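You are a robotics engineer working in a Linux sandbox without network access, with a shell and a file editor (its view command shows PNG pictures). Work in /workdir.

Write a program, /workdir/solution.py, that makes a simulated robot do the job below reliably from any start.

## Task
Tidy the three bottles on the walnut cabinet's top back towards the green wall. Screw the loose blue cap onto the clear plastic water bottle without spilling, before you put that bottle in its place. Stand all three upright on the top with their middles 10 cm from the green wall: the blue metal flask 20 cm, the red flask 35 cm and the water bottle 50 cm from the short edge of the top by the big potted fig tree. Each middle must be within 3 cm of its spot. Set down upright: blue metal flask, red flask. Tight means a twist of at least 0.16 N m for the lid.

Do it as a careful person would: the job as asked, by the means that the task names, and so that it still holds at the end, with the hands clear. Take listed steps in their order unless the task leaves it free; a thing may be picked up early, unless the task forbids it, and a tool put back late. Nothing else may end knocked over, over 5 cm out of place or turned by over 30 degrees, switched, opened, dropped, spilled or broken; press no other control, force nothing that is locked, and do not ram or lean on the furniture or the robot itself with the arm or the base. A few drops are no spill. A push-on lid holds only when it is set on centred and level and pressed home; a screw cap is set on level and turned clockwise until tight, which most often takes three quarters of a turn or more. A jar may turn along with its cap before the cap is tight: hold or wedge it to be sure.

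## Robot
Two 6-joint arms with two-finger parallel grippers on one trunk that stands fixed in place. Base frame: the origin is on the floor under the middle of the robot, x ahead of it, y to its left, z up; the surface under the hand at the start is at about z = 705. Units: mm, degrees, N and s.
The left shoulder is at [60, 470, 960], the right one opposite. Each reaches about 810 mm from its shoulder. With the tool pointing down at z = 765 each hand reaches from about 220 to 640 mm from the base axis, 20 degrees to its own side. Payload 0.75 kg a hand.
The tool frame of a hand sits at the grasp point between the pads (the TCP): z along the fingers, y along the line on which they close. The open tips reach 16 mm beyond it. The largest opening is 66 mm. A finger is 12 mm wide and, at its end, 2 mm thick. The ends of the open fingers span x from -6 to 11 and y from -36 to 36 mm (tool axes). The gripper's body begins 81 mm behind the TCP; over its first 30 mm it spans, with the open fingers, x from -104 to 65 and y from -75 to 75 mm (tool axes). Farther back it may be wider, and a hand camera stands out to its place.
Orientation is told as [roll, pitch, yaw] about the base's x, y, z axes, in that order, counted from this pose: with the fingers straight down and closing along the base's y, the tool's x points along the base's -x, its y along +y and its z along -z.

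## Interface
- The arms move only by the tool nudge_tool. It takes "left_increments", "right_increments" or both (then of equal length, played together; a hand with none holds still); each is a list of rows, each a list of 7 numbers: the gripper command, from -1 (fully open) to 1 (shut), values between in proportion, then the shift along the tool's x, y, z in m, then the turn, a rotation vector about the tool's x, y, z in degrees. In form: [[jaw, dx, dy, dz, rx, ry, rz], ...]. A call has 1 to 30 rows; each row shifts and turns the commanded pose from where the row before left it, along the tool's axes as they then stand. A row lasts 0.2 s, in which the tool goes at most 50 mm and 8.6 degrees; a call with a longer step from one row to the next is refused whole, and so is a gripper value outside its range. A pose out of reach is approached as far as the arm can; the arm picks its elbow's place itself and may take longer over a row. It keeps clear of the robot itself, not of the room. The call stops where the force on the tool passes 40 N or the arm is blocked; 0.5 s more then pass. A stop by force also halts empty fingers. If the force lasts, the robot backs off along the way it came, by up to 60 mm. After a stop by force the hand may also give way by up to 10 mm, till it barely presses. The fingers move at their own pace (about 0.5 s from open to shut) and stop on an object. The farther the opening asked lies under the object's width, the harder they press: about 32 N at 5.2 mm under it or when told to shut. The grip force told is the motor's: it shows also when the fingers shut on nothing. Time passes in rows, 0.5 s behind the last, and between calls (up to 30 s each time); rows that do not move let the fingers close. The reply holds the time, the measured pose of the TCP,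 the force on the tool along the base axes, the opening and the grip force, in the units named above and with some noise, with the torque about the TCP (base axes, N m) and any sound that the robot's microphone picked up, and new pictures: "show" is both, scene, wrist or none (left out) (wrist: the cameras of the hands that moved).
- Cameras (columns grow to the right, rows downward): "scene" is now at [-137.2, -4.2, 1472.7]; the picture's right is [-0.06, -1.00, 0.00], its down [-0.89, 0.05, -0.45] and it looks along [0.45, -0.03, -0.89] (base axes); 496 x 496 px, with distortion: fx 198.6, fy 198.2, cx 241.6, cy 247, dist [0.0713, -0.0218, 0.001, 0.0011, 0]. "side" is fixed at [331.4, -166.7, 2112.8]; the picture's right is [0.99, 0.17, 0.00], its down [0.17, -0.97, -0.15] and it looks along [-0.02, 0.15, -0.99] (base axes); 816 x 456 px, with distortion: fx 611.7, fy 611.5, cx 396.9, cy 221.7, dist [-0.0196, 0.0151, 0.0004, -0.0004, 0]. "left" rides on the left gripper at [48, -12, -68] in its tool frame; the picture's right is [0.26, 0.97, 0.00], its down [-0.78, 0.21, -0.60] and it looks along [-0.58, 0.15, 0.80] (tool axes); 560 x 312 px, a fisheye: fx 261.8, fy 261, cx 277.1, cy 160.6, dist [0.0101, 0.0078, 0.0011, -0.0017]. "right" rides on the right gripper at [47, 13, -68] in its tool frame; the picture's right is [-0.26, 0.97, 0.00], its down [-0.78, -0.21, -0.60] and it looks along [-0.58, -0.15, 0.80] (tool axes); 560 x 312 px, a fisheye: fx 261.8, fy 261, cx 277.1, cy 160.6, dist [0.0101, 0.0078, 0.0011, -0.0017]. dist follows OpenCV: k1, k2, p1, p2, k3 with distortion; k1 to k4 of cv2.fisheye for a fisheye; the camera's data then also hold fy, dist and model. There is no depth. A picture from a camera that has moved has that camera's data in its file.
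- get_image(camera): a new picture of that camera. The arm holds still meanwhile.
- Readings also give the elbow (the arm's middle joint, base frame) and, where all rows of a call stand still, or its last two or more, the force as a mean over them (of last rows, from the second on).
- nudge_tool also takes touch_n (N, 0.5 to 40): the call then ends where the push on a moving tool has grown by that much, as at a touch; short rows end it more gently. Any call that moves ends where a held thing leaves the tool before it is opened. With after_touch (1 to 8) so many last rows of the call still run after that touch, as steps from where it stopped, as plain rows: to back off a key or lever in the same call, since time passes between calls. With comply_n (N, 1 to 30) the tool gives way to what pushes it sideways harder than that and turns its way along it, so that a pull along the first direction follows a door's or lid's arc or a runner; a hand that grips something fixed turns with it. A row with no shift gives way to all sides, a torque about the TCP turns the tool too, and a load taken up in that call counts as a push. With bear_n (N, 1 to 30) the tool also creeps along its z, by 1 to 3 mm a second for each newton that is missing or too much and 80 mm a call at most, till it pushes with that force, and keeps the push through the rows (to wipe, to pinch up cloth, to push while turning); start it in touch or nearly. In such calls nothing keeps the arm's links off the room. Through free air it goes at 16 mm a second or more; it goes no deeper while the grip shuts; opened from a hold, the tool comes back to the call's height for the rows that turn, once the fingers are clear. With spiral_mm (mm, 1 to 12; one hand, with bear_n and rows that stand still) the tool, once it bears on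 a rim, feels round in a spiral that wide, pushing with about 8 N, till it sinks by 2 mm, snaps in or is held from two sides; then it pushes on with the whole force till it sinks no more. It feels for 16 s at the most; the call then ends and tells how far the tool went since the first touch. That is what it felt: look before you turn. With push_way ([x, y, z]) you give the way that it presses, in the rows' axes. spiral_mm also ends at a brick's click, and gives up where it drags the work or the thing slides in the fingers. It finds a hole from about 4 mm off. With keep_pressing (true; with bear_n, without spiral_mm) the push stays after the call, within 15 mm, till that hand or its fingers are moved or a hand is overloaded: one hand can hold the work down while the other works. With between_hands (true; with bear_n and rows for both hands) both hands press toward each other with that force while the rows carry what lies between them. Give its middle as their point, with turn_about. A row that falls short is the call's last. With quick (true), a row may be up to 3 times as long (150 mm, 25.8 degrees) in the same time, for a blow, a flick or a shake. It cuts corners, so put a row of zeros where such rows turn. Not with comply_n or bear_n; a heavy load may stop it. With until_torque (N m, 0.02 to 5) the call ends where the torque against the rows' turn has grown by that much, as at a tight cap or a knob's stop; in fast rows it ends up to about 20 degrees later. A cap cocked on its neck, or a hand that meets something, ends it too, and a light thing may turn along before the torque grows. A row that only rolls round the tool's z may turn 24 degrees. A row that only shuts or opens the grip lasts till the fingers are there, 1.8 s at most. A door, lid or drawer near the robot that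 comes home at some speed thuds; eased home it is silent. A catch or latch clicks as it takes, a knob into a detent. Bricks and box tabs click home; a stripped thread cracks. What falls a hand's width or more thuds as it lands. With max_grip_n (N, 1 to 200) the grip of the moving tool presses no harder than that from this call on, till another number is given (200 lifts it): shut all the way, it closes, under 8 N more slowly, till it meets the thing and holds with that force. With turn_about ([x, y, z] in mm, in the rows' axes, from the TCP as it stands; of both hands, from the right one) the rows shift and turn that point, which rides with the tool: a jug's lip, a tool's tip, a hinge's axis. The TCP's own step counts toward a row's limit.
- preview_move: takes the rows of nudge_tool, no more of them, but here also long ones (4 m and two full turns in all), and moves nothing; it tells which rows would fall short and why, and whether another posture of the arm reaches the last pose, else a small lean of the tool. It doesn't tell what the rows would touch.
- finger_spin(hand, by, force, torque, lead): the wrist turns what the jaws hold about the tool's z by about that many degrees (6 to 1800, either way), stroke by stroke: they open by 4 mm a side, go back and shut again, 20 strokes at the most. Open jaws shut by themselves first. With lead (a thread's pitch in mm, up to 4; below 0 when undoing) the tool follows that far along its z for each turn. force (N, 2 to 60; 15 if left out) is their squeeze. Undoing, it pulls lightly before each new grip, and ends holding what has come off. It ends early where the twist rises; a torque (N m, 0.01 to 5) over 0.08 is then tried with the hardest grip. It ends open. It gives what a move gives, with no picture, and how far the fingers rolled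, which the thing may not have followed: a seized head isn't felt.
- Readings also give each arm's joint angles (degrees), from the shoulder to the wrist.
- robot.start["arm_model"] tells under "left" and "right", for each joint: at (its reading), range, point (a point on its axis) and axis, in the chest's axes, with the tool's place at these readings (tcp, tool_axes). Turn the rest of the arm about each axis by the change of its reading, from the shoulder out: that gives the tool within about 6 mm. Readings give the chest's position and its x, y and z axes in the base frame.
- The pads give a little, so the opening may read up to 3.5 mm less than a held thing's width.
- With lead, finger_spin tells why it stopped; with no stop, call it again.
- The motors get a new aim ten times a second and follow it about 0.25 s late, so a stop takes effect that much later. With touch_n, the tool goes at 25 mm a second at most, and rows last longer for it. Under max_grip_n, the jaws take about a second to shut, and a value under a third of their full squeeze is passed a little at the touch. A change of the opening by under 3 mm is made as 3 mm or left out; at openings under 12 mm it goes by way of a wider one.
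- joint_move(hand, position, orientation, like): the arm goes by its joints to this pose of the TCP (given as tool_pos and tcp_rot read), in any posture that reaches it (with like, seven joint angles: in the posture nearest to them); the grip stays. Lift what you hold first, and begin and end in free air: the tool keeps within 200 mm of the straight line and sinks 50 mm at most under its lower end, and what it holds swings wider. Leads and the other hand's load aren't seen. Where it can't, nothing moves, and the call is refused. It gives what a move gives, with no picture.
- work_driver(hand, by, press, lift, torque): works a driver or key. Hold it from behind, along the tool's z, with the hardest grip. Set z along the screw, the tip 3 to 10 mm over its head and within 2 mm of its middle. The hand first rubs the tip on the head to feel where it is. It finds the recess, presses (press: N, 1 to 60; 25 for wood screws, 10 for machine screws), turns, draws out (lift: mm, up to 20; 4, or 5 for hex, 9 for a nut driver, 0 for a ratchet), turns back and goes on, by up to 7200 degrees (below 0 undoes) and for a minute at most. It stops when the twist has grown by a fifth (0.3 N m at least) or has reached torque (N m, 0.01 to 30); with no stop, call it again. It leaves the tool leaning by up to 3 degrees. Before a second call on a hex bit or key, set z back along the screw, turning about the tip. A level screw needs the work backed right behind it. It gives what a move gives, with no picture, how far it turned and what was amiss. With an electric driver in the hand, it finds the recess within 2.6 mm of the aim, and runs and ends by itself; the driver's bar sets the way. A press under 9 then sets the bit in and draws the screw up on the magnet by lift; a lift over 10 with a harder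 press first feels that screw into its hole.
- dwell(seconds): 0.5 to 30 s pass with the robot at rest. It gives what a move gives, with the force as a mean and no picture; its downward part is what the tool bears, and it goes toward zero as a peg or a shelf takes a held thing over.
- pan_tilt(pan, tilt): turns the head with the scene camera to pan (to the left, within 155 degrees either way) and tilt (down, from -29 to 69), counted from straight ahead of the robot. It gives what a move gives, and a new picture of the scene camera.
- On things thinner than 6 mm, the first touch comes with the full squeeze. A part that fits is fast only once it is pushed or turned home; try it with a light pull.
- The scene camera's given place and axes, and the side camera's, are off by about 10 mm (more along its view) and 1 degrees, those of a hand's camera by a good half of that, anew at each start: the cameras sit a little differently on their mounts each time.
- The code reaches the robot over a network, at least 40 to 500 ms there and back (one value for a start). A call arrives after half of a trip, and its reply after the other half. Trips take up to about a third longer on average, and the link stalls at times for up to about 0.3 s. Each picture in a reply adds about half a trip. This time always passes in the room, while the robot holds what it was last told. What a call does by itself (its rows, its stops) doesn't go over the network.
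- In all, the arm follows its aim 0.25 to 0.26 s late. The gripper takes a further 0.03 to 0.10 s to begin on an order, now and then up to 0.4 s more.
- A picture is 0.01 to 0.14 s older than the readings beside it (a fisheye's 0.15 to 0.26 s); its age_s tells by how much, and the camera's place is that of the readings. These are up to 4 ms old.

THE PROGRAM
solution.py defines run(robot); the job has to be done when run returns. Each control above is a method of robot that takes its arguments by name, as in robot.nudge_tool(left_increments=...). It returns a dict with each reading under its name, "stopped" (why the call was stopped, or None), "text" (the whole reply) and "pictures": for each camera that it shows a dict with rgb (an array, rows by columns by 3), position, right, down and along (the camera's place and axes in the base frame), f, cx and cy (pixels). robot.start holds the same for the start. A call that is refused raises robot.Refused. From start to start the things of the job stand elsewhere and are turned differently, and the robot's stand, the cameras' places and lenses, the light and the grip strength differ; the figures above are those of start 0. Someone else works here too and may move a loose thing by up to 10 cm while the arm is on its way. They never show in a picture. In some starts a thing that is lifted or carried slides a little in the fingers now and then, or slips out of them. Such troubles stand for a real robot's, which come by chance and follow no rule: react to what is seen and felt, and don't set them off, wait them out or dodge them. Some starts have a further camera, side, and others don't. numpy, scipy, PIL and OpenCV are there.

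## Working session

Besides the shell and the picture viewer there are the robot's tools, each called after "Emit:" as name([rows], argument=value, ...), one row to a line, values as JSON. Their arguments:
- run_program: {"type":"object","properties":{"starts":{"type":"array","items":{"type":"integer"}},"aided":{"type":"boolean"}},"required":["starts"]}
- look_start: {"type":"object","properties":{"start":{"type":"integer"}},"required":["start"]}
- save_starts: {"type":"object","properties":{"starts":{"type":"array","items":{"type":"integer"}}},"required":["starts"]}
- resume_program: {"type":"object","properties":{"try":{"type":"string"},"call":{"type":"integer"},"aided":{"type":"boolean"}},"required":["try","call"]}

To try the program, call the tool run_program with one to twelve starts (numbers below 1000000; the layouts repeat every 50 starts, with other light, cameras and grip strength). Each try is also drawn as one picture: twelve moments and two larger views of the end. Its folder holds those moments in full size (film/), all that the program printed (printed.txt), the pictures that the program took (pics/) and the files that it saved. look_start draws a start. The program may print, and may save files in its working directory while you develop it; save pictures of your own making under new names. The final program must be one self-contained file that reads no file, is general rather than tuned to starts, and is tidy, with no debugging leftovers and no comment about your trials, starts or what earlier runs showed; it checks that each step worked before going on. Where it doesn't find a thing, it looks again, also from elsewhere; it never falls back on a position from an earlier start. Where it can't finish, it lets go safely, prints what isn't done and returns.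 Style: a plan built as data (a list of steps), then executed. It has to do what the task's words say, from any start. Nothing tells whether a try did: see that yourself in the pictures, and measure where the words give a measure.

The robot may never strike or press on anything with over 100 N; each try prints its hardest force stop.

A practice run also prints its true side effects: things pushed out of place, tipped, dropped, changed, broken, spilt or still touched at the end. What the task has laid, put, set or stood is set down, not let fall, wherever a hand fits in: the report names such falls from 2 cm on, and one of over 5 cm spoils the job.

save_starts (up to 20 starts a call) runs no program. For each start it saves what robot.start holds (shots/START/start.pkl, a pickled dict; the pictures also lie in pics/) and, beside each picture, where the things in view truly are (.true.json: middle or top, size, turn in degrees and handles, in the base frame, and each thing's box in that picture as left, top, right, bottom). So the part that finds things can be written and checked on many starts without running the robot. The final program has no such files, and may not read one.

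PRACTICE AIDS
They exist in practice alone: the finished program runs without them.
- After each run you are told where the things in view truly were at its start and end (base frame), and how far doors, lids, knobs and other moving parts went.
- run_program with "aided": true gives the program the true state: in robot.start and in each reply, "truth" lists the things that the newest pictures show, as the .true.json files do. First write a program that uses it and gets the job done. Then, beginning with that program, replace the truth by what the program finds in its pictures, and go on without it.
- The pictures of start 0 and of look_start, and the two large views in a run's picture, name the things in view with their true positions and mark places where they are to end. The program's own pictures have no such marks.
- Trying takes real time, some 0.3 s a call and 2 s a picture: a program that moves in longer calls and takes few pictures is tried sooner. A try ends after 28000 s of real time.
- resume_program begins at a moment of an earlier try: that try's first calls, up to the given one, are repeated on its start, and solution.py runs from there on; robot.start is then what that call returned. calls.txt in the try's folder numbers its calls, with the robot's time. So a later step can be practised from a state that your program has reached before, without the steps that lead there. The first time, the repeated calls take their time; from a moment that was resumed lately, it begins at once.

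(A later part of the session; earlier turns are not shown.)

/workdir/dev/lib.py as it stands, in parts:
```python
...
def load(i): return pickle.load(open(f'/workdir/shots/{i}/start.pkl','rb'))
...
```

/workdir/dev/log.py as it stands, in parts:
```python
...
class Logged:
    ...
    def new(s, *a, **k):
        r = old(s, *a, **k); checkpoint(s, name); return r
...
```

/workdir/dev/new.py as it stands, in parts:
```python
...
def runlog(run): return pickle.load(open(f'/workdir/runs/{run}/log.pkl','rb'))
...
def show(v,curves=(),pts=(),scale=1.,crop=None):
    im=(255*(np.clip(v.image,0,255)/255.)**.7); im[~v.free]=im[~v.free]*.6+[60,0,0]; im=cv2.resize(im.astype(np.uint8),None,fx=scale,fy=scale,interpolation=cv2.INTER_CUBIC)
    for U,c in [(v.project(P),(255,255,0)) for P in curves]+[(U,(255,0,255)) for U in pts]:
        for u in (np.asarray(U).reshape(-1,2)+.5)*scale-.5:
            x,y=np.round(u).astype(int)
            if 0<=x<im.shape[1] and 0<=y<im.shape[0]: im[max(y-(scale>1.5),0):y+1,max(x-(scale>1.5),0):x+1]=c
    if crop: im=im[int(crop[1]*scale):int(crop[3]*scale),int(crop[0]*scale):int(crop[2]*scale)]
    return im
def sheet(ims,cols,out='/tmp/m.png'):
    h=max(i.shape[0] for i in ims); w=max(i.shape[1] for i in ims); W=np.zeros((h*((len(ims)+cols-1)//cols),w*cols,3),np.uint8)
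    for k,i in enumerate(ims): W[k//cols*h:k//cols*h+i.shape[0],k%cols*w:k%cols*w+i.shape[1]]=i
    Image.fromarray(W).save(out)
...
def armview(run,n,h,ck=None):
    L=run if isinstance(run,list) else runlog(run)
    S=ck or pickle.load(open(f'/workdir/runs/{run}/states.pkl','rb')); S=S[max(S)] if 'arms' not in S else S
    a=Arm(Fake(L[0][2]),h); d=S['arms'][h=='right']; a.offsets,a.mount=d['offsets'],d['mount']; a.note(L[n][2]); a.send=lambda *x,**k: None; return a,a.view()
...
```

```bash
cd /workdir; cat src/80_cap.py src/90_plan.py; cat dev/log.py dev/full.py dev/x8.py dev/rep.py dev/new.py dev/ed.py
```

```text
# ---------------------------------------------------------------- capping

NECK_TOP = 213.0            # heights above the bottle's foot: of its mouth,
CAP_HEIGHT_WHEN_SET = 206.5     # and of the cap's lower rim when it rests on the thread
THREAD_PITCH = 4.0
SNUG_TWIST, FIRM_TWIST = 0.2, 0.38       # N m, with the wrist's own friction


class Capper(Arranger):
    """Screws the cap on with the right hand while the left one holds the bottle."""

    def take_hold(self, station):
        """Grip the bottle's shoulder from the side."""
        left, axes, foot = self.left, aim(station.heading, HOLD_PITCH), self.room.foot(station.xy)
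        self.rest(self.right)
        left.grip(Arm.FULL_OPENING)
        self.travel(left, left.links.solve(at(foot, SAFE_Z_FROM_THE_SIDE), axes, -1))
        self.glance(left)
        left.glide(at(foot, HOLD_Z + 75), axes, within=3)
        foot = from_the_side(left.view(), foot, (RING_HEIGHT - 9, RING_HEIGHT + 9))
        print('DEV side foot #%d' % len(self.robot.log), foot, station.xy)
        if foot is None:
            raise Trouble("the bottle is not in front of the left hand")
        if not left.descend(at(foot, HOLD_Z), axes, 15, 6):
            raise Trouble("the fingers did not get round the bottle")
        left.glide(at(foot, HOLD_Z), axes, 5, within=1.2)
        left.grip(0)
        print('DEV hold', left.opening, left.tcp - at(foot, HOLD_Z), left.reading('force'))
        left.relax()
        self.room.things[BOTTLE] = foot[:2]
        if not 25 < left.opening < 63:
            raise Trouble("the bottle is not in the left hand")

    def over_neck(self):
        """Tool axes for the right hand above the bottle, with its wrist wound back."""
        return aim(bearing(self.room.foot(self.room.things[BOTTLE]) - self.right.links.shoulder), 90, -150)

    def fetch_cap(self):
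        """Take the cap from above and lift it clear."""
        right = self.right
        heading, _, gap = self.best_heading(right, CAP, self.room.things[CAP], 90)
        if gap < 5:
            raise Trouble("there is no room to take the cap")
        self.pick(right, CAP, aim(heading, 90))
        right.glide(right.tcp + LIFT * UP, right.axes, 5)
        self.check_hold(right)
        right.glide(at(right.tcp, SAFE_Z + 15), right.axes, 25)

    def cap_and_neck(self, foot, reach, free_height):
        """From one picture, learn how the cap sits in the right hand; gives the bottle's foot or None."""
        right = self.right
        self.check_hold(right)
        view = right.view()
        cap = measure([view], CAP, right.held_foot, 5)
        if cap is None:
            raise Trouble("the cap does not sit well in the right hand")
        right.hold.foot = right.axes.T @ (cap - right.tcp)
        view.cover(cap + RADIUS[CAP] * level(np.arange(0, 360, 30)), 2)
        return measure([view], RING, foot, reach, free_height)

    def seat_cap(self):
        """Set the cap onto the neck, with light tries round the spot where it is seen to fit."""
        right, axes, foot = self.right, self.over_neck(), self.room.foot(self.room.things[BOTTLE])
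        self.travel(right, right.reach(at(foot, SAFE_Z + 18), axes))
        foot = self.cap_and_neck(foot, 16, 2.0)
        print('DEV far #%d' % (len(self.robot.log) - 1), right.hold.foot, foot)
        if foot is None:
            raise Trouble("the bottle's neck is not under the right hand")

        def tcp(height, offset):
            return foot + offset + height * UP - axes @ right.hold.foot

        offsets = around(np.zeros(3), 4, 0.25)
        chance = np.exp(-np.sum(offsets ** 2, 1) / 3)
        offset, drift = np.zeros(3), np.zeros(3)
        right.glide(tcp(NECK_TOP + 15, offset), axes, 10)
        for _ in range(16):
            right.glide(tcp(NECK_TOP + 7, offset), axes, 4, within=1.5)
            seen = self.cap_and_neck(foot, 5, 0.2)
            foot = foot if seen is None else seen
            offset = offsets[((cdist(offsets, offsets) < 0.9) @ chance).argmax()]
            right.glide(tcp(NECK_TOP + 3, offset - drift), axes, 2, within=0.5)
            print('DEV hover #%d' % (len(self.robot.log) - 1), seen, 'offset', offset, 'drift', drift, 'at', right.tcp - tcp(0, 0))
            for height in (NECK_TOP - 4, NECK_TOP - 10):
                right.follow(right.line(tcp(height, offset - drift), axes), 2, trust=0)
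                print('DEV   peck', right.tcp - tcp(0, 0), right.reading('force'))
            if right.held_foot[2] - foot[2] < (NECK_TOP + CAP_HEIGHT_WHEN_SET) / 2:
                return
            seen = self.cap_and_neck(foot, 5, 0.2)
            landed = at(right.held_foot - (foot if seen is None else seen), 0)
            print('DEV   landed #%d' % (len(self.robot.log) - 1), landed, right.hold.foot, seen)
            chance[apart(offsets, landed) < 1.1] *= 0.15
            drift = np.clip(drift + 0.5 * (landed - offset), -2, 2)
            foot = at(foot, foot[2] + np.clip(right.held_foot[2] - NECK_TOP - foot[2], -1, 1))
            right.glide(right.tcp + 5 * UP, axes, 4)
        raise Trouble("the cap does not go onto the neck")

    def wind_back(self):
        """Take a new grip on the cap with the wrist wound back."""
        right, pivot = self.right, self.right.hold.foot
        right.grip(GRASPS[CAP].opening)
        right.twist(-150 - right.q[5], pivot, 0)
        right.grip(0)
        self.check_hold(right)

    def screw_cap(self):
        """Turn the seated cap clockwise until it is firm, or until it has long been snug and slips in a grip."""
        right, pivot = self.right, self.right.hold.foot
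        turned, twist, snug = 0.0, 0.0, 0.0
        while twist < FIRM_TWIST and snug < 50:
            if turned > 900:
                raise Trouble("the cap does not get tight")
            if right.q[5] > 158:
                self.wind_back()
            step = 5 if twist > SNUG_TWIST / 2 else 15
            twist = right.twist(step, pivot, THREAD_PITCH)
            turned += step
            snug = snug + step if twist > SNUG_TWIST else 0
            self.check_hold(right)
        print('DEV screwed', turned, twist, snug)
        if turned - snug < 120:
            right.twist(-turned, pivot, THREAD_PITCH)
            raise Trouble("the cap jams on the neck")
        right.relax()
        self.room.things[BOTTLE] = right.held_foot[:2]
        self.loose.remove(CAP)
        del self.room.things[CAP]

    def put_cap_back(self):
        """Bring the held cap back to just above where it was taken."""
        right, hold = self.right, self.right.hold
        if right.tcp[2] > hold.tcp[2] + 2 * LIFT:
            right.glide(at(right.tcp, SAFE_Z + 15), right.axes, 6)
            self.travel(right, right.reach(at(hold.tcp, SAFE_Z + 15), hold.axes))
            right.glide(hold.tcp + LIFT * UP, hold.axes, within=3)


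# ---------------------------------------------------------------- the job

NEAR_ENOUGH = 15.0      # from its spot, for a thing to be left alone
TRIES = 6


class Job(Capper):
    """The steps of the plan. Each starts from a fresh look and may be repeated."""

    def cap_bottle(self):
        if CAP in self.loose:
            self.survey()
            self.take_hold(self.make_room())
            self.fetch_cap()
            self.seat_cap()
            self.screw_cap()
        self.free_hands()

    def off_its_spot(self, name):
        return apart(self.room.things[name], self.room.goal(name)) > NEAR_ENOUGH

    def stand(self, *names):
        """Bring things to their spots, one after the other, until a look shows them all there."""
        for _ in range(8):
            self.survey()
            name = next(filter(self.off_its_spot, names), None)
            if not name:
                return
            self.move(self.next_for_placing(name))
        raise Trouble(f"the {name} does not stay on its spot")

    def free_hands(self):
        """Set down whatever is held, and take both hands clear."""
        for arm in (self.right, self.left):
            if self.still_holds(arm) and arm.hold.name in self.loose:
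                if arm.hold.name == CAP:
                    self.put_cap_back()
                self.set_down(arm)
            self.let_go(arm)
            self.rest(arm)

    def attempt(self, action, *arguments):
        """Do something; say what went wrong if it fails."""
        try:
            action(self, *arguments)
        except (Trouble, self.robot.Refused, np.linalg.LinAlgError) as trouble:
            print(f"Trouble: {trouble}.")
            print('DEV trouble at #%d' % (len(self.robot.log) - 1), traceback.format_exc().count('File'), [l.split(' in ')[-1] for l in traceback.format_exc().splitlines() if 'File' in l])
            return False
        return True

    def carry_out(self, action, arguments):
        """Try a step until it works, freeing the hands after each failure."""
        for _ in range(TRIES):
            if self.attempt(action, *arguments):
                return True
            if self.room and not any(self.attempt(Job.free_hands) for _ in range(3)):
                break
        return False


PLAN = [("find the wall and the top's short edge", Job.calibrate),
        ("screw the cap onto the water bottle", Job.cap_bottle),
        ("stand the blue flask on its spot", Job.stand, BLUE),
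        ("stand the red flask on its spot", Job.stand, RED),
        ("stand the water bottle on its spot", Job.stand, BOTTLE),
        ("check the whole row", Job.stand, BLUE, RED, BOTTLE)]


def run(robot):
    job = Job(robot)
    for number, (title, action, *arguments) in enumerate(PLAN):
        if not job.carry_out(action, arguments):
            print("Not done: " + "; ".join(step[0] for step in PLAN[number:]) + ".")
            return
        print(f"Done: {title}.")
import pickle, time, os, sys, copy, traceback
np.set_printoptions(precision=1, suppress=True, linewidth=200)
class Logged:
    def __init__(s, robot): s._r = robot; s.start = robot.start; s.Refused = robot.Refused; s.log = [('start', {}, dict(robot.start))]; s.states = {}
    def __getattr__(s, name):
        def call(**k):
            r = getattr(s._r, name)(**k); s.log.append((name, k, dict(r))); return r
        return call
    def save(s): pickle.dump(s.log, open('log.pkl', 'wb')); pickle.dump(s.states, open('states.pkl', 'wb'))
def extra(r): return [l for l in r['text'].split('\n') if not l.startswith(('left_', 'right_', 'chest', 'head', 't:')) and 'joints allow' not in l]
def checkpoint(w, tag):
    d = {k: v for k, v in w.__dict__.items() if k not in ('robot', 'left', 'right', 'arms', 'room')}
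    S = dict(w=d, room=(w.room.corner, w.room.yaw, w.room.things), arms=[{k: (v.__dict__ if isinstance(v, Hold) else v) for k, v in a.__dict__.items() if k not in ('robot', 'links', 'reply')} for a in w.arms])
    n = len(w.robot.log) - 1; w.robot.states[n] = copy.deepcopy(S); print('\nCHECKPOINT', n, tag, 't', w.robot.log[-1][2].get('t'))
def restore(cls, robot, run, n):
    L = pickle.load(open(f'/workdir/runs/{run}/log.pkl', 'rb')); robot.log = L[:n + 1]; robot.start = L[0][2]; w = cls(robot)
    if os.path.exists(f'/workdir/runs/{run}/states.pkl'): S = pickle.load(open(f'/workdir/runs/{run}/states.pkl', 'rb'))[n]
    else:
        O = pickle.load(open(f'/workdir/runs/{run}/state.pkl', 'rb')); assert O['n'] - 1 == n, O['n']
        S = dict(w=dict(head=O['head']), room=(*O['room'], O['things']), arms=[dict(zip(('offsets', 'mount', 'command', 'lead', 'jaw'), a)) for a in O['arms']])
    w.__dict__.update(S['w']); w.room = Room(*S['room']); last = [r for _, _, r in robot.log if 'left_tool_pos' in r][-1]
    for a, d in zip(w.arms, S['arms']): a.__dict__.update(d); a.hold = a.hold and Hold(**a.hold); a.note({k: v for k, v in last.items() if k != 'pictures'})
    return w
def truths(w, *names):
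    r = w.robot.get_image(camera='scene')
    return [(t['name'], t['centre'], t['yaw'], t['tilt']) for t in r.get('truth', []) if t['name'] in (names or ('lid', 'water bottle', 'vacuum flask'))]
def _wrap(cls, name):
    old = getattr(cls, name)
    def new(s, *a, **k):
        r = old(s, *a, **k); checkpoint(s, name); return r
    setattr(cls, name, new)
_wrap(Workplace, 'survey')
_wrap(Capper, 'take_hold'); _wrap(Capper, 'fetch_cap'); _wrap(Capper, 'seat_cap'); _wrap(Capper, 'screw_cap')
def resume(job, first):
    for number, (title, action, *arguments) in list(enumerate(PLAN))[first:]:
        if not job.carry_out(action, arguments): print('Not done', title); return
        print('Done', title)
_print = print; _dev = open('dev.txt', 'w')
def print(*a, **k):
    _print(*a, **k, file=_dev, flush=True)
    if not str(a[0]).lstrip().startswith(('DEV', 'CHECKPOINT', 'Done')): _print(*a, **k)
_run = run
def run(robot):
    robot = Logged(robot)
    try: _run(robot)
    finally: robot.save(); print('END t', [r for _, _, r in robot.log if 't' in r][-1]['t'], 'calls', len(robot.log))
def run(robot):
    robot = Logged(robot)
    try:
        w = restore(Job, robot, '022_start0', 184); r = w.right
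        r.hold = Hold(CAP, w.held, r.tcp, r.axes, r.lead.copy())
        w.screw_cap(); print(truths(w))
        resume(w, 1)
    finally:
        robot.save()
import sys,re,glob,os
for run in sorted(sum((glob.glob('/workdir/runs/'+p+'*') for p in sys.argv[1:]),[])):
    T=open(run+('/dev.txt' if os.path.exists(run+'/dev.txt') else '/printed.txt')).read(); print('==',run.split('/')[-1],re.findall(r'END.*',T), 'pecks',T.count('DEV hover'), re.findall(r'screwed (\S+) (\S{4})',T), 'moves',T.count('DEV lifted'))
    for l in T.splitlines():
        if 'Trouble' in l: print('  ',l[l.index('Trouble'):][:170])
        elif l.startswith(('DEV trouble','Not done')): print('  ',l[:170])
exec(open('/workdir/dev/lib.py').read())
for f in sorted(glob.glob('/workdir/src/[1-8]*.py')): exec(compile(open(f).read(),f,'exec'))
LAY=pickle.load(open('/workdir/dev/layouts.pkl','rb')); LAY[31].update(wx=600,ey=400)
def tool_view(r,h,pic=None):
    v=View(pic or r['pictures'][h]); p,R=pose(r,h); return v.placed(R.T@(v.eye-p),R.T@v.axes)
class Fake:
    def __init__(s,start): s.start=start
def runlog(run): return pickle.load(open(f'/workdir/runs/{run}/log.pkl','rb'))
def survey(run):
    L=runlog(run); S=pickle.load(open(f'/workdir/runs/{run}/state.pkl','rb')); w=Workplace(Fake(L[0][2])); w.room=Room(*S['room']); w.head=S['head']
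    class R:
        def get_image(s,camera): return L[-3][2]
    w.robot=R(); V=[w.head_view()]
    for a,sa,l in zip(w.arms,S['arms'],L[-2:]): a.offsets,a.mount=sa[:2]; a.note(l[2]); V.append(a.view())
    return w,V
def show(v,curves=(),pts=(),scale=1.,crop=None):
    im=(255*(np.clip(v.image,0,255)/255.)**.7); im[~v.free]=im[~v.free]*.6+[60,0,0]; im=cv2.resize(im.astype(np.uint8),None,fx=scale,fy=scale,interpolation=cv2.INTER_CUBIC)
    for U,c in [(v.project(P),(255,255,0)) for P in curves]+[(U,(255,0,255)) for U in pts]:
        for u in (np.asarray(U).reshape(-1,2)+.5)*scale-.5:
            x,y=np.round(u).astype(int)
            if 0<=x<im.shape[1] and 0<=y<im.shape[0]: im[max(y-(scale>1.5),0):y+1,max(x-(scale>1.5),0):x+1]=c
    if crop: im=im[int(crop[1]*scale):int(crop[3]*scale),int(crop[0]*scale):int(crop[2]*scale)]
    return im
def sheet(ims,cols,out='/tmp/m.png'):
    h=max(i.shape[0] for i in ims); w=max(i.shape[1] for i in ims); W=np.zeros((h*((len(ims)+cols-1)//cols),w*cols,3),np.uint8)
    for k,i in enumerate(ims): W[k//cols*h:k//cols*h+i.shape[0],k%cols*w:k%cols*w+i.shape[1]]=i
    Image.fromarray(W).save(out)
KEY={BLUE:'blue',RED:'red',BOTTLE:'bottle',CAP:'cap'}
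def masks(v,scale=1.,crop=None):
    im=np.zeros(v.image.shape); im[v.wall]=(0,70,40); im[v.wood]=(70,50,20)
    for k,c in (('black',(255,255,0)),('clear',(200,200,200)),('ring',(0,255,255)),(BLUE,(60,110,170)),(RED,(255,0,0)),(CAP,(0,0,255))): im[v.colours[k]]=c
    im[~v.free]*=.5; im=cv2.resize(im.astype(np.uint8),None,fx=scale,fy=scale,interpolation=cv2.INTER_NEAREST)
    return im[int(crop[1]*scale):int(crop[3]*scale),int(crop[0]*scale):int(crop[2]*scale)] if crop else im
def armview(run,n,h,ck=None):
    L=run if isinstance(run,list) else runlog(run)
    S=ck or pickle.load(open(f'/workdir/runs/{run}/states.pkl','rb')); S=S[max(S)] if 'arms' not in S else S
    a=Arm(Fake(L[0][2]),h); d=S['arms'][h=='right']; a.offsets,a.mount=d['offsets'],d['mount']; a.note(L[n][2]); a.send=lambda *x,**k: None; return a,a.view()
def crop_at(v,P,curves=(),pts=(),half=70,scale=3.):
    u=v.project(P); x=int(np.clip(u[0]-half,0,560-2*half)); y=int(np.clip(u[1]-half,0,312-2*half)); return show(v,curves,pts,scale,(x,y,x+2*half,y+2*half))
def sub(path, old, new, count=1):
    path='/workdir/'+path; s=open(path).read(); assert old in s, (path, old); open(path,'w').write(s.replace(old,new,count))
```

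```bash
cd /workdir; grep -n -E "Trouble|DEV (grip|lifted|plan|leg|mark)|Done|Not done" runs/029_start4/printed.txt | cut -c1-220 | head -120
```

```text
2:Done: find the wall and the top's short edge.
6:DEV plan red flask left pitch 58 headings -53 -46 gap 34 via [450.9  62.5] to [450.9  62.5]
7:DEV plan blue flask left pitch 58 headings -33 -41 gap 36 via [481.4 196.6] to [551.  152.4]
8:DEV plan red flask right pitch 44 headings 78 44 gap 28 via [500.9  32.4] to [550.9   2.4]
21:DEV grip 62.2 [-0.8 -0.2 -0.6]
22:DEV mark #67 0.2; DEV lifted [ 2.7 -2.9  6.5] 63.4
23:DEV mark #74 1.0; Trouble: the red flask has slid in the left hand.
29:DEV plan red flask left pitch 58 headings -45 -46 gap 44 via [450.9  62.5] to [450.9  62.5]
30:DEV plan blue flask left pitch 58 headings -33 -41 gap 36 via [481.4 196.6] to [551.  152.4]
31:DEV plan red flask right pitch 44 headings 78 44 gap 28 via [500.9  32.4] to [550.9   2.4]
43:DEV grip 61.3 [0.5 0.2 0.2]
44:DEV mark #105 0.0; DEV lifted [ 3.  -3.5  7.6] 63.1
45:DEV mark #112 1.0; Trouble: the red flask has slid in the left hand.
51:DEV plan red flask left pitch 58 headings -45 -46 gap 42 via [450.9  62.5] to [450.9  62.5]
52:DEV plan blue flask left pitch 58 headings -33 -41 gap 36 via [481.4 196.6] to [551.  152.4]
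53:DEV plan red flask right pitch 44 headings 78 44 gap 28 via [500.9  32.4] to [550.9   2.4]
65:DEV grip 61.2 [ 1.1 -0.2 -0.7]
66:DEV mark #142 0.0; DEV lifted [-0.7 -1.8  1.6] 61.2
67:DEV mark #144 0.0; DEV leg [ 1.8 -2.6  5.3] 61.2 [-6.2  8.2 -5.8]
68:DEV mark #146 0.0; DEV leg [ 0.5 -3.   2.1] 61.2 [-0.3  0.6 -1.7]
69:DEV mark #148 0.1; DEV leg [ 1.9 -3.7  2.7] 61.2 [ 4.4 -4.5 -2.5]
70:DEV mark #150 0.1; DEV leg [ 1.4 -0.1  0. ] 61.2 [ 5.1 -4.1 -4.6]
71:DEV mark #153 0.0; DEV   set -2.0 [ 0.2 -0.6  0.9] [-0.9  2.3 -3.4]
92:DEV grip 30.0 [0.5 0.5 1.5]
125:Done: screw the cap onto the water bottle.
129:DEV plan blue flask left pitch 58 headings -33 -41 gap 36 via [481.4 196.6] to [551.  152.4]
141:DEV grip 61.3 [-0.5 -0.4 -0.8]
142:DEV mark #271 0.0; DEV lifted [ 1.2 -0.5  1. ] 61.3
143:DEV mark #274 0.0; DEV leg [-0.1 -0.9  4.4] 61.3 [-2.8  1.9 -2.7]
144:DEV mark #276 0.0; DEV leg [ 0.1 -0.5  0.2] 61.3 [-0.7  2.2 -4.7]
145:DEV mark #278 0.1; DEV leg [ 0.3 -0.2  1.2] 61.3 [-1.7  0.6 -3.9]
146:DEV mark #280 0.1; DEV leg [1.5 0.4 0.7] 61.3 [-7.5  4.  -4.7]
147:DEV mark #282 0.0; DEV leg [ 0.4 -1.9 -1. ] 61.3 [ 1.1 -0.7 -2.9]
148:DEV mark #285 0.0; DEV   set -2.0 [ 2.8 -1.8  0.9] [ 2.4 -4.1 -1.8]
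153:Done: stand the blue flask on its spot.
157:DEV plan red flask right pitch 44 headings 78 44 gap 28 via [500.2  32.7] to [550.9   2.4]
169:DEV grip 60.9 [ 0.  -0.9 -0. ]
170:DEV mark #323 1.0; Trouble: the red flask has slid in the right hand.
177:DEV plan red flask right pitch 44 headings 78 44 gap 25 via [499.2  29. ] to [550.9   2.4]
189:DEV grip 61.0 [0.3 0.1 1.4]
190:DEV mark #358 1.0; Trouble: the red flask has slid in the right hand.
198:DEV plan red flask right pitch 44 headings 78 44 gap 26 via [499.8  29.1] to [550.9   2.4]
210:DEV grip 60.6 [-0.2  0.5 -0.2]
211:DEV mark #392 1.0; Trouble: the red flask has slid in the right hand.
218:DEV plan red flask right pitch 44 headings 78 44 gap 26 via [500.4  30. ] to [550.9   2.4]
230:DEV grip 60.6 [-2.1  0.1 -2.9]
231:DEV mark #427 1.0; Trouble: the red flask has slid in the right hand.
238:DEV plan red flask right pitch 44 headings 78 44 gap 27 via [501.   30.5] to [550.9   2.4]
249:DEV grip 61.0 [-0.5 -1.1 -0.6]
250:DEV mark #462 1.0; Trouble: the red flask has slid in the right hand.
257:DEV plan red flask right pitch 44 headings 78 44 gap 28 via [501.5  31.3] to [550.9   2.4]
269:DEV grip 60.9 [-0.4 -1.5 -1. ]
270:DEV mark #493 1.0; Trouble: the red flask has slid in the right hand.
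274:Not done: stand the red flask on its spot; stand the water bottle on its spot; check the whole row.
```

```bash
cd /workdir; for r in runs/029_start{1,2,5,6,7} runs/026_start{16,24} runs/025_start3; do echo == $r; grep -o -E "DEV (grip|lifted) .*|DEV plan [a-z ]+ pitch [0-9]+" $r/printed.txt | cut -c1-120 ; done
```

```text
== runs/029_start1
DEV plan red flask left pitch 58
DEV plan blue flask left pitch 58
DEV plan red flask left pitch 58
DEV plan water bottle right pitch 75
DEV grip 62.1 [1.  0.  0.5]
DEV lifted [ 1.  -2.2  1.4] 62.1
DEV plan water bottle right pitch 75
DEV grip 26.2 [-0.3  0.3 -0.4]
DEV lifted [-0.   1.3 -0.7] 26.2
DEV grip 30.4 [1.1 1.1 0.6]
DEV plan blue flask left pitch 58
DEV grip 61.4 [ 0.2 -1.6 -0.4]
DEV lifted [ 1.6 -1.2  3.1] 61.4
DEV plan red flask left pitch 58
DEV grip 61.4 [ 0.2 -0.2 -0.6]
DEV lifted [-0.7 -1.8  2.2] 61.4
DEV plan water bottle right pitch 62
DEV grip 29.8 [-0.2 -1.1 -2.1]
DEV lifted [ 2.3  1.1 -0. ] 29.8
== runs/029_start2
DEV plan cap right pitch 62
DEV plan water bottle right pitch 75
DEV grip 30.4 [-0.2  0.5  0.7]
DEV lifted [0.6 0.1 0.5] 30.4
DEV plan water bottle right pitch 75
DEV grip 24.5 [ 0.5 -0.3  0.7]
DEV lifted [ 0.9  0.1 -3.2] 24.5
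DEV grip 30.4 [ 0.6 -0.   0.8]
DEV plan blue flask left pitch 58
DEV grip 61.0 [ 0.8 -1.1  1.9]
DEV lifted [ 1.1  0.  -0.5] 61.0
DEV plan red flask left pitch 58
DEV grip 62.3 [0.4 1.1 0.3]
DEV lifted [ 2.  -2.1  2.6] 62.3
DEV plan water bottle right pitch 62
DEV grip 30.1 [ 1.2 -0.2  0.1]
DEV lifted [ 0.6  1.3 -1.2] 30.1
== runs/029_start5
DEV plan cap right pitch 75
DEV grip 30.3 [0.2 1.  1. ]
DEV lifted [-0.3  1.1 -0.1] 30.3
DEV grip 30.0 [1.3 0.7 0.8]
DEV plan blue flask left pitch 58
DEV grip 62.1 [-0.2 -0.1  0.2]
DEV lifted [ 1.5 -0.5  2.4] 61.5
DEV plan red flask left pitch 58
DEV grip 61.5 [-0.2  0.7 -0.1]
DEV lifted [ 1.8 -1.1  2.5] 61.5
DEV plan water bottle right pitch 62
DEV grip 30.3 [-0.4  0.5 -0.6]
DEV lifted [ 1.9  0.4 -1.2] 30.3
== runs/029_start6
DEV plan cap right pitch 75
DEV plan water bottle right pitch 75
DEV grip 30.6 [1.6 0.2 1.2]
DEV lifted [ 1.3 -0.2  1.2] 30.6
DEV plan water bottle right pitch 75
DEV grip 25.3 [ 0.3  0.2 -0.6]
DEV lifted [-1.2  1.2 -0.7] 25.3
DEV grip 30.4 [0.5 0.8 1.1]
DEV grip 30.4 [0.8 1.5 0.7]
DEV plan blue flask left pitch 58
DEV grip 62.3 [0.5 0.8 0.3]
DEV lifted [ 0.5 -1.1  3.4] 62.3
DEV plan red flask left pitch 58
DEV grip 62.6 [ 0.3  2.7 -1.3]
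DEV lifted [-0.3 -0.3  0.2] 62.6
DEV plan red flask left pitch 50
DEV grip 61.4 [-1.   0.7 -0.8]
DEV lifted [-0.4  0.2  0.5] 61.4
DEV plan water bottle right pitch 62
DEV grip 30.4 [-1.6 -1.7 -2.1]
DEV lifted [ 0.5  0.1 -3.1] 30.4
== runs/029_start7
DEV plan red flask left pitch 58
DEV plan blue flask left pitch 58
DEV plan red flask left pitch 50
DEV plan water bottle right pitch 75
DEV grip 61.3 [ 0.1 -0.2 -0.6]
DEV lifted [ 2.1 -0.4  2.9] 61.3
DEV plan water bottle right pitch 75
DEV grip 26.0 [ 0.4  0.6 -0.6]
DEV lifted [ 2.   1.3 -3. ] 25.8
DEV plan water bottle right pitch 75
DEV grip 25.8 [-1.  -1.1 -0.9]
DEV lifted [ 0.3  0.4 -1.9] 25.8
DEV grip 30.4 [-0.3  1.4  1.2]
DEV plan blue flask left pitch 58
DEV grip 61.3 [ 0.7 -1.8  1.6]
DEV lifted [ 0.4 -1.8  1.9] 61.3
DEV plan red flask left pitch 50
DEV grip 61.1 [ 0.8  0.3 -0.5]
DEV lifted [ 0.6 -1.1  1.8] 61.1
DEV plan water bottle right pitch 62
DEV grip 30.2 [1.1 0.3 1.1]
DEV lifted [ 1.6  1.  -1.6] 30.2
== runs/026_start16
DEV plan cap right pitch 62
DEV plan water bottle right pitch 90
DEV grip 30.4 [0.6 0.6 0.9]
DEV lifted [-1.6  0.   0.1] 30.4
DEV plan water bottle right pitch 90
DEV grip 25.9 [ 1.1 -0.6  0.1]
DEV lifted [ 0.3  0.4 -2.2] 25.9
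DEV grip 30.1 [0.4 0.5 0.6]
DEV plan blue flask left pitch 58
DEV grip 61.6 [ 0.6 -1.2  1. ]
DEV lifted [ 2.1 -1.   2.5] 61.6
DEV plan red flask left pitch 58
DEV grip 61.9 [-0.4 -0.3  0.5]
DEV lifted [0.9 0.1 1.5] 61.9
DEV plan water bottle right pitch 62
DEV grip 30.1 [0.9 1.  1.1]
DEV lifted [ 0.9  0.5 -3.4] 30.1
DEV plan water bottle right pitch 62
DEV grip 29.7 [ 0.6 -0.9  0.5]
DEV lifted [-0.4 -0.7 -2.9] 29.7
== runs/026_start24
DEV plan water bottle right pitch 75
DEV plan cap right pitch 75
DEV grip 24.5 [ 0.5 -0.5 -0.4]
DEV lifted [ 0.8  2.7 -2.8] 24.5
DEV plan cap right pitch 75
DEV grip 30.5 [ 0.2 -0.4  1.1]
DEV lifted [-0.8 -1.  -0.6] 30.5
DEV grip 30.0 [0.8 1.  0.8]
DEV plan blue flask left pitch 58
DEV grip 61.4 [-0.9 -0.   2.5]
DEV lifted [ 1.7 -1.6  1.7] 61.4
DEV plan red flask left pitch 58
DEV grip 61.9 [ 1.3 -1.  -1.6]
DEV lifted [ 0.8 -0.3  0.3] 61.9
DEV plan water bottle right pitch 62
DEV grip 30.2 [-0.4 -0.1  0.3]
DEV lifted [ 2.7  1.3 -1.5] 30.2
== runs/025_start3
DEV plan cap right pitch 90
DEV grip 30.0 [ 0.2 -0.1  0.6]
DEV lifted [ 0.2  0.1 -0.6] 30.0
DEV plan water bottle right pitch 90
DEV grip 25.2 [ 0.8 -0.8  0.2]
DEV lifted [ 1.4 -0.7 -1.8] 25.2
DEV grip 30.3 [0.3 0.5 0.5]
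DEV plan blue flask left pitch 58
DEV grip 61.5 [-0.6 -0.2 -0. ]
DEV lifted [1.1 0.1 1.1] 61.5
DEV plan red flask left pitch 58
DEV grip 62.1 [-0.8 -0.3  0.4]
DEV lifted [ 2.4 -1.2  2.4] 62.1
DEV plan water bottle right pitch 62
DEV grip 30.0 [0.5 0.4 0.6]
DEV lifted [ 1.2  1.1 -1.2] 30.0
```

```bash
cd /workdir; cat > /tmp/a.py <<'E'
exec(open('/workdir/dev/new.py').read())
L=runlog('029_start4'); S=pickle.load(open('/workdir/runs/029_start4/states.pkl','rb')); S=S[max(S)]
ims=[]
for n,h in ((67,'left'),(74,'left'),(105,'left'),(112,'left'),(142,'left'),(153,'left'),(323,'right'),(358,'right')):
    a,v=armview(L,n,h,S); ims.append(show(v))
sheet(ims,2)
E
python3 /tmp/a.py
```

```text
(no output)
```

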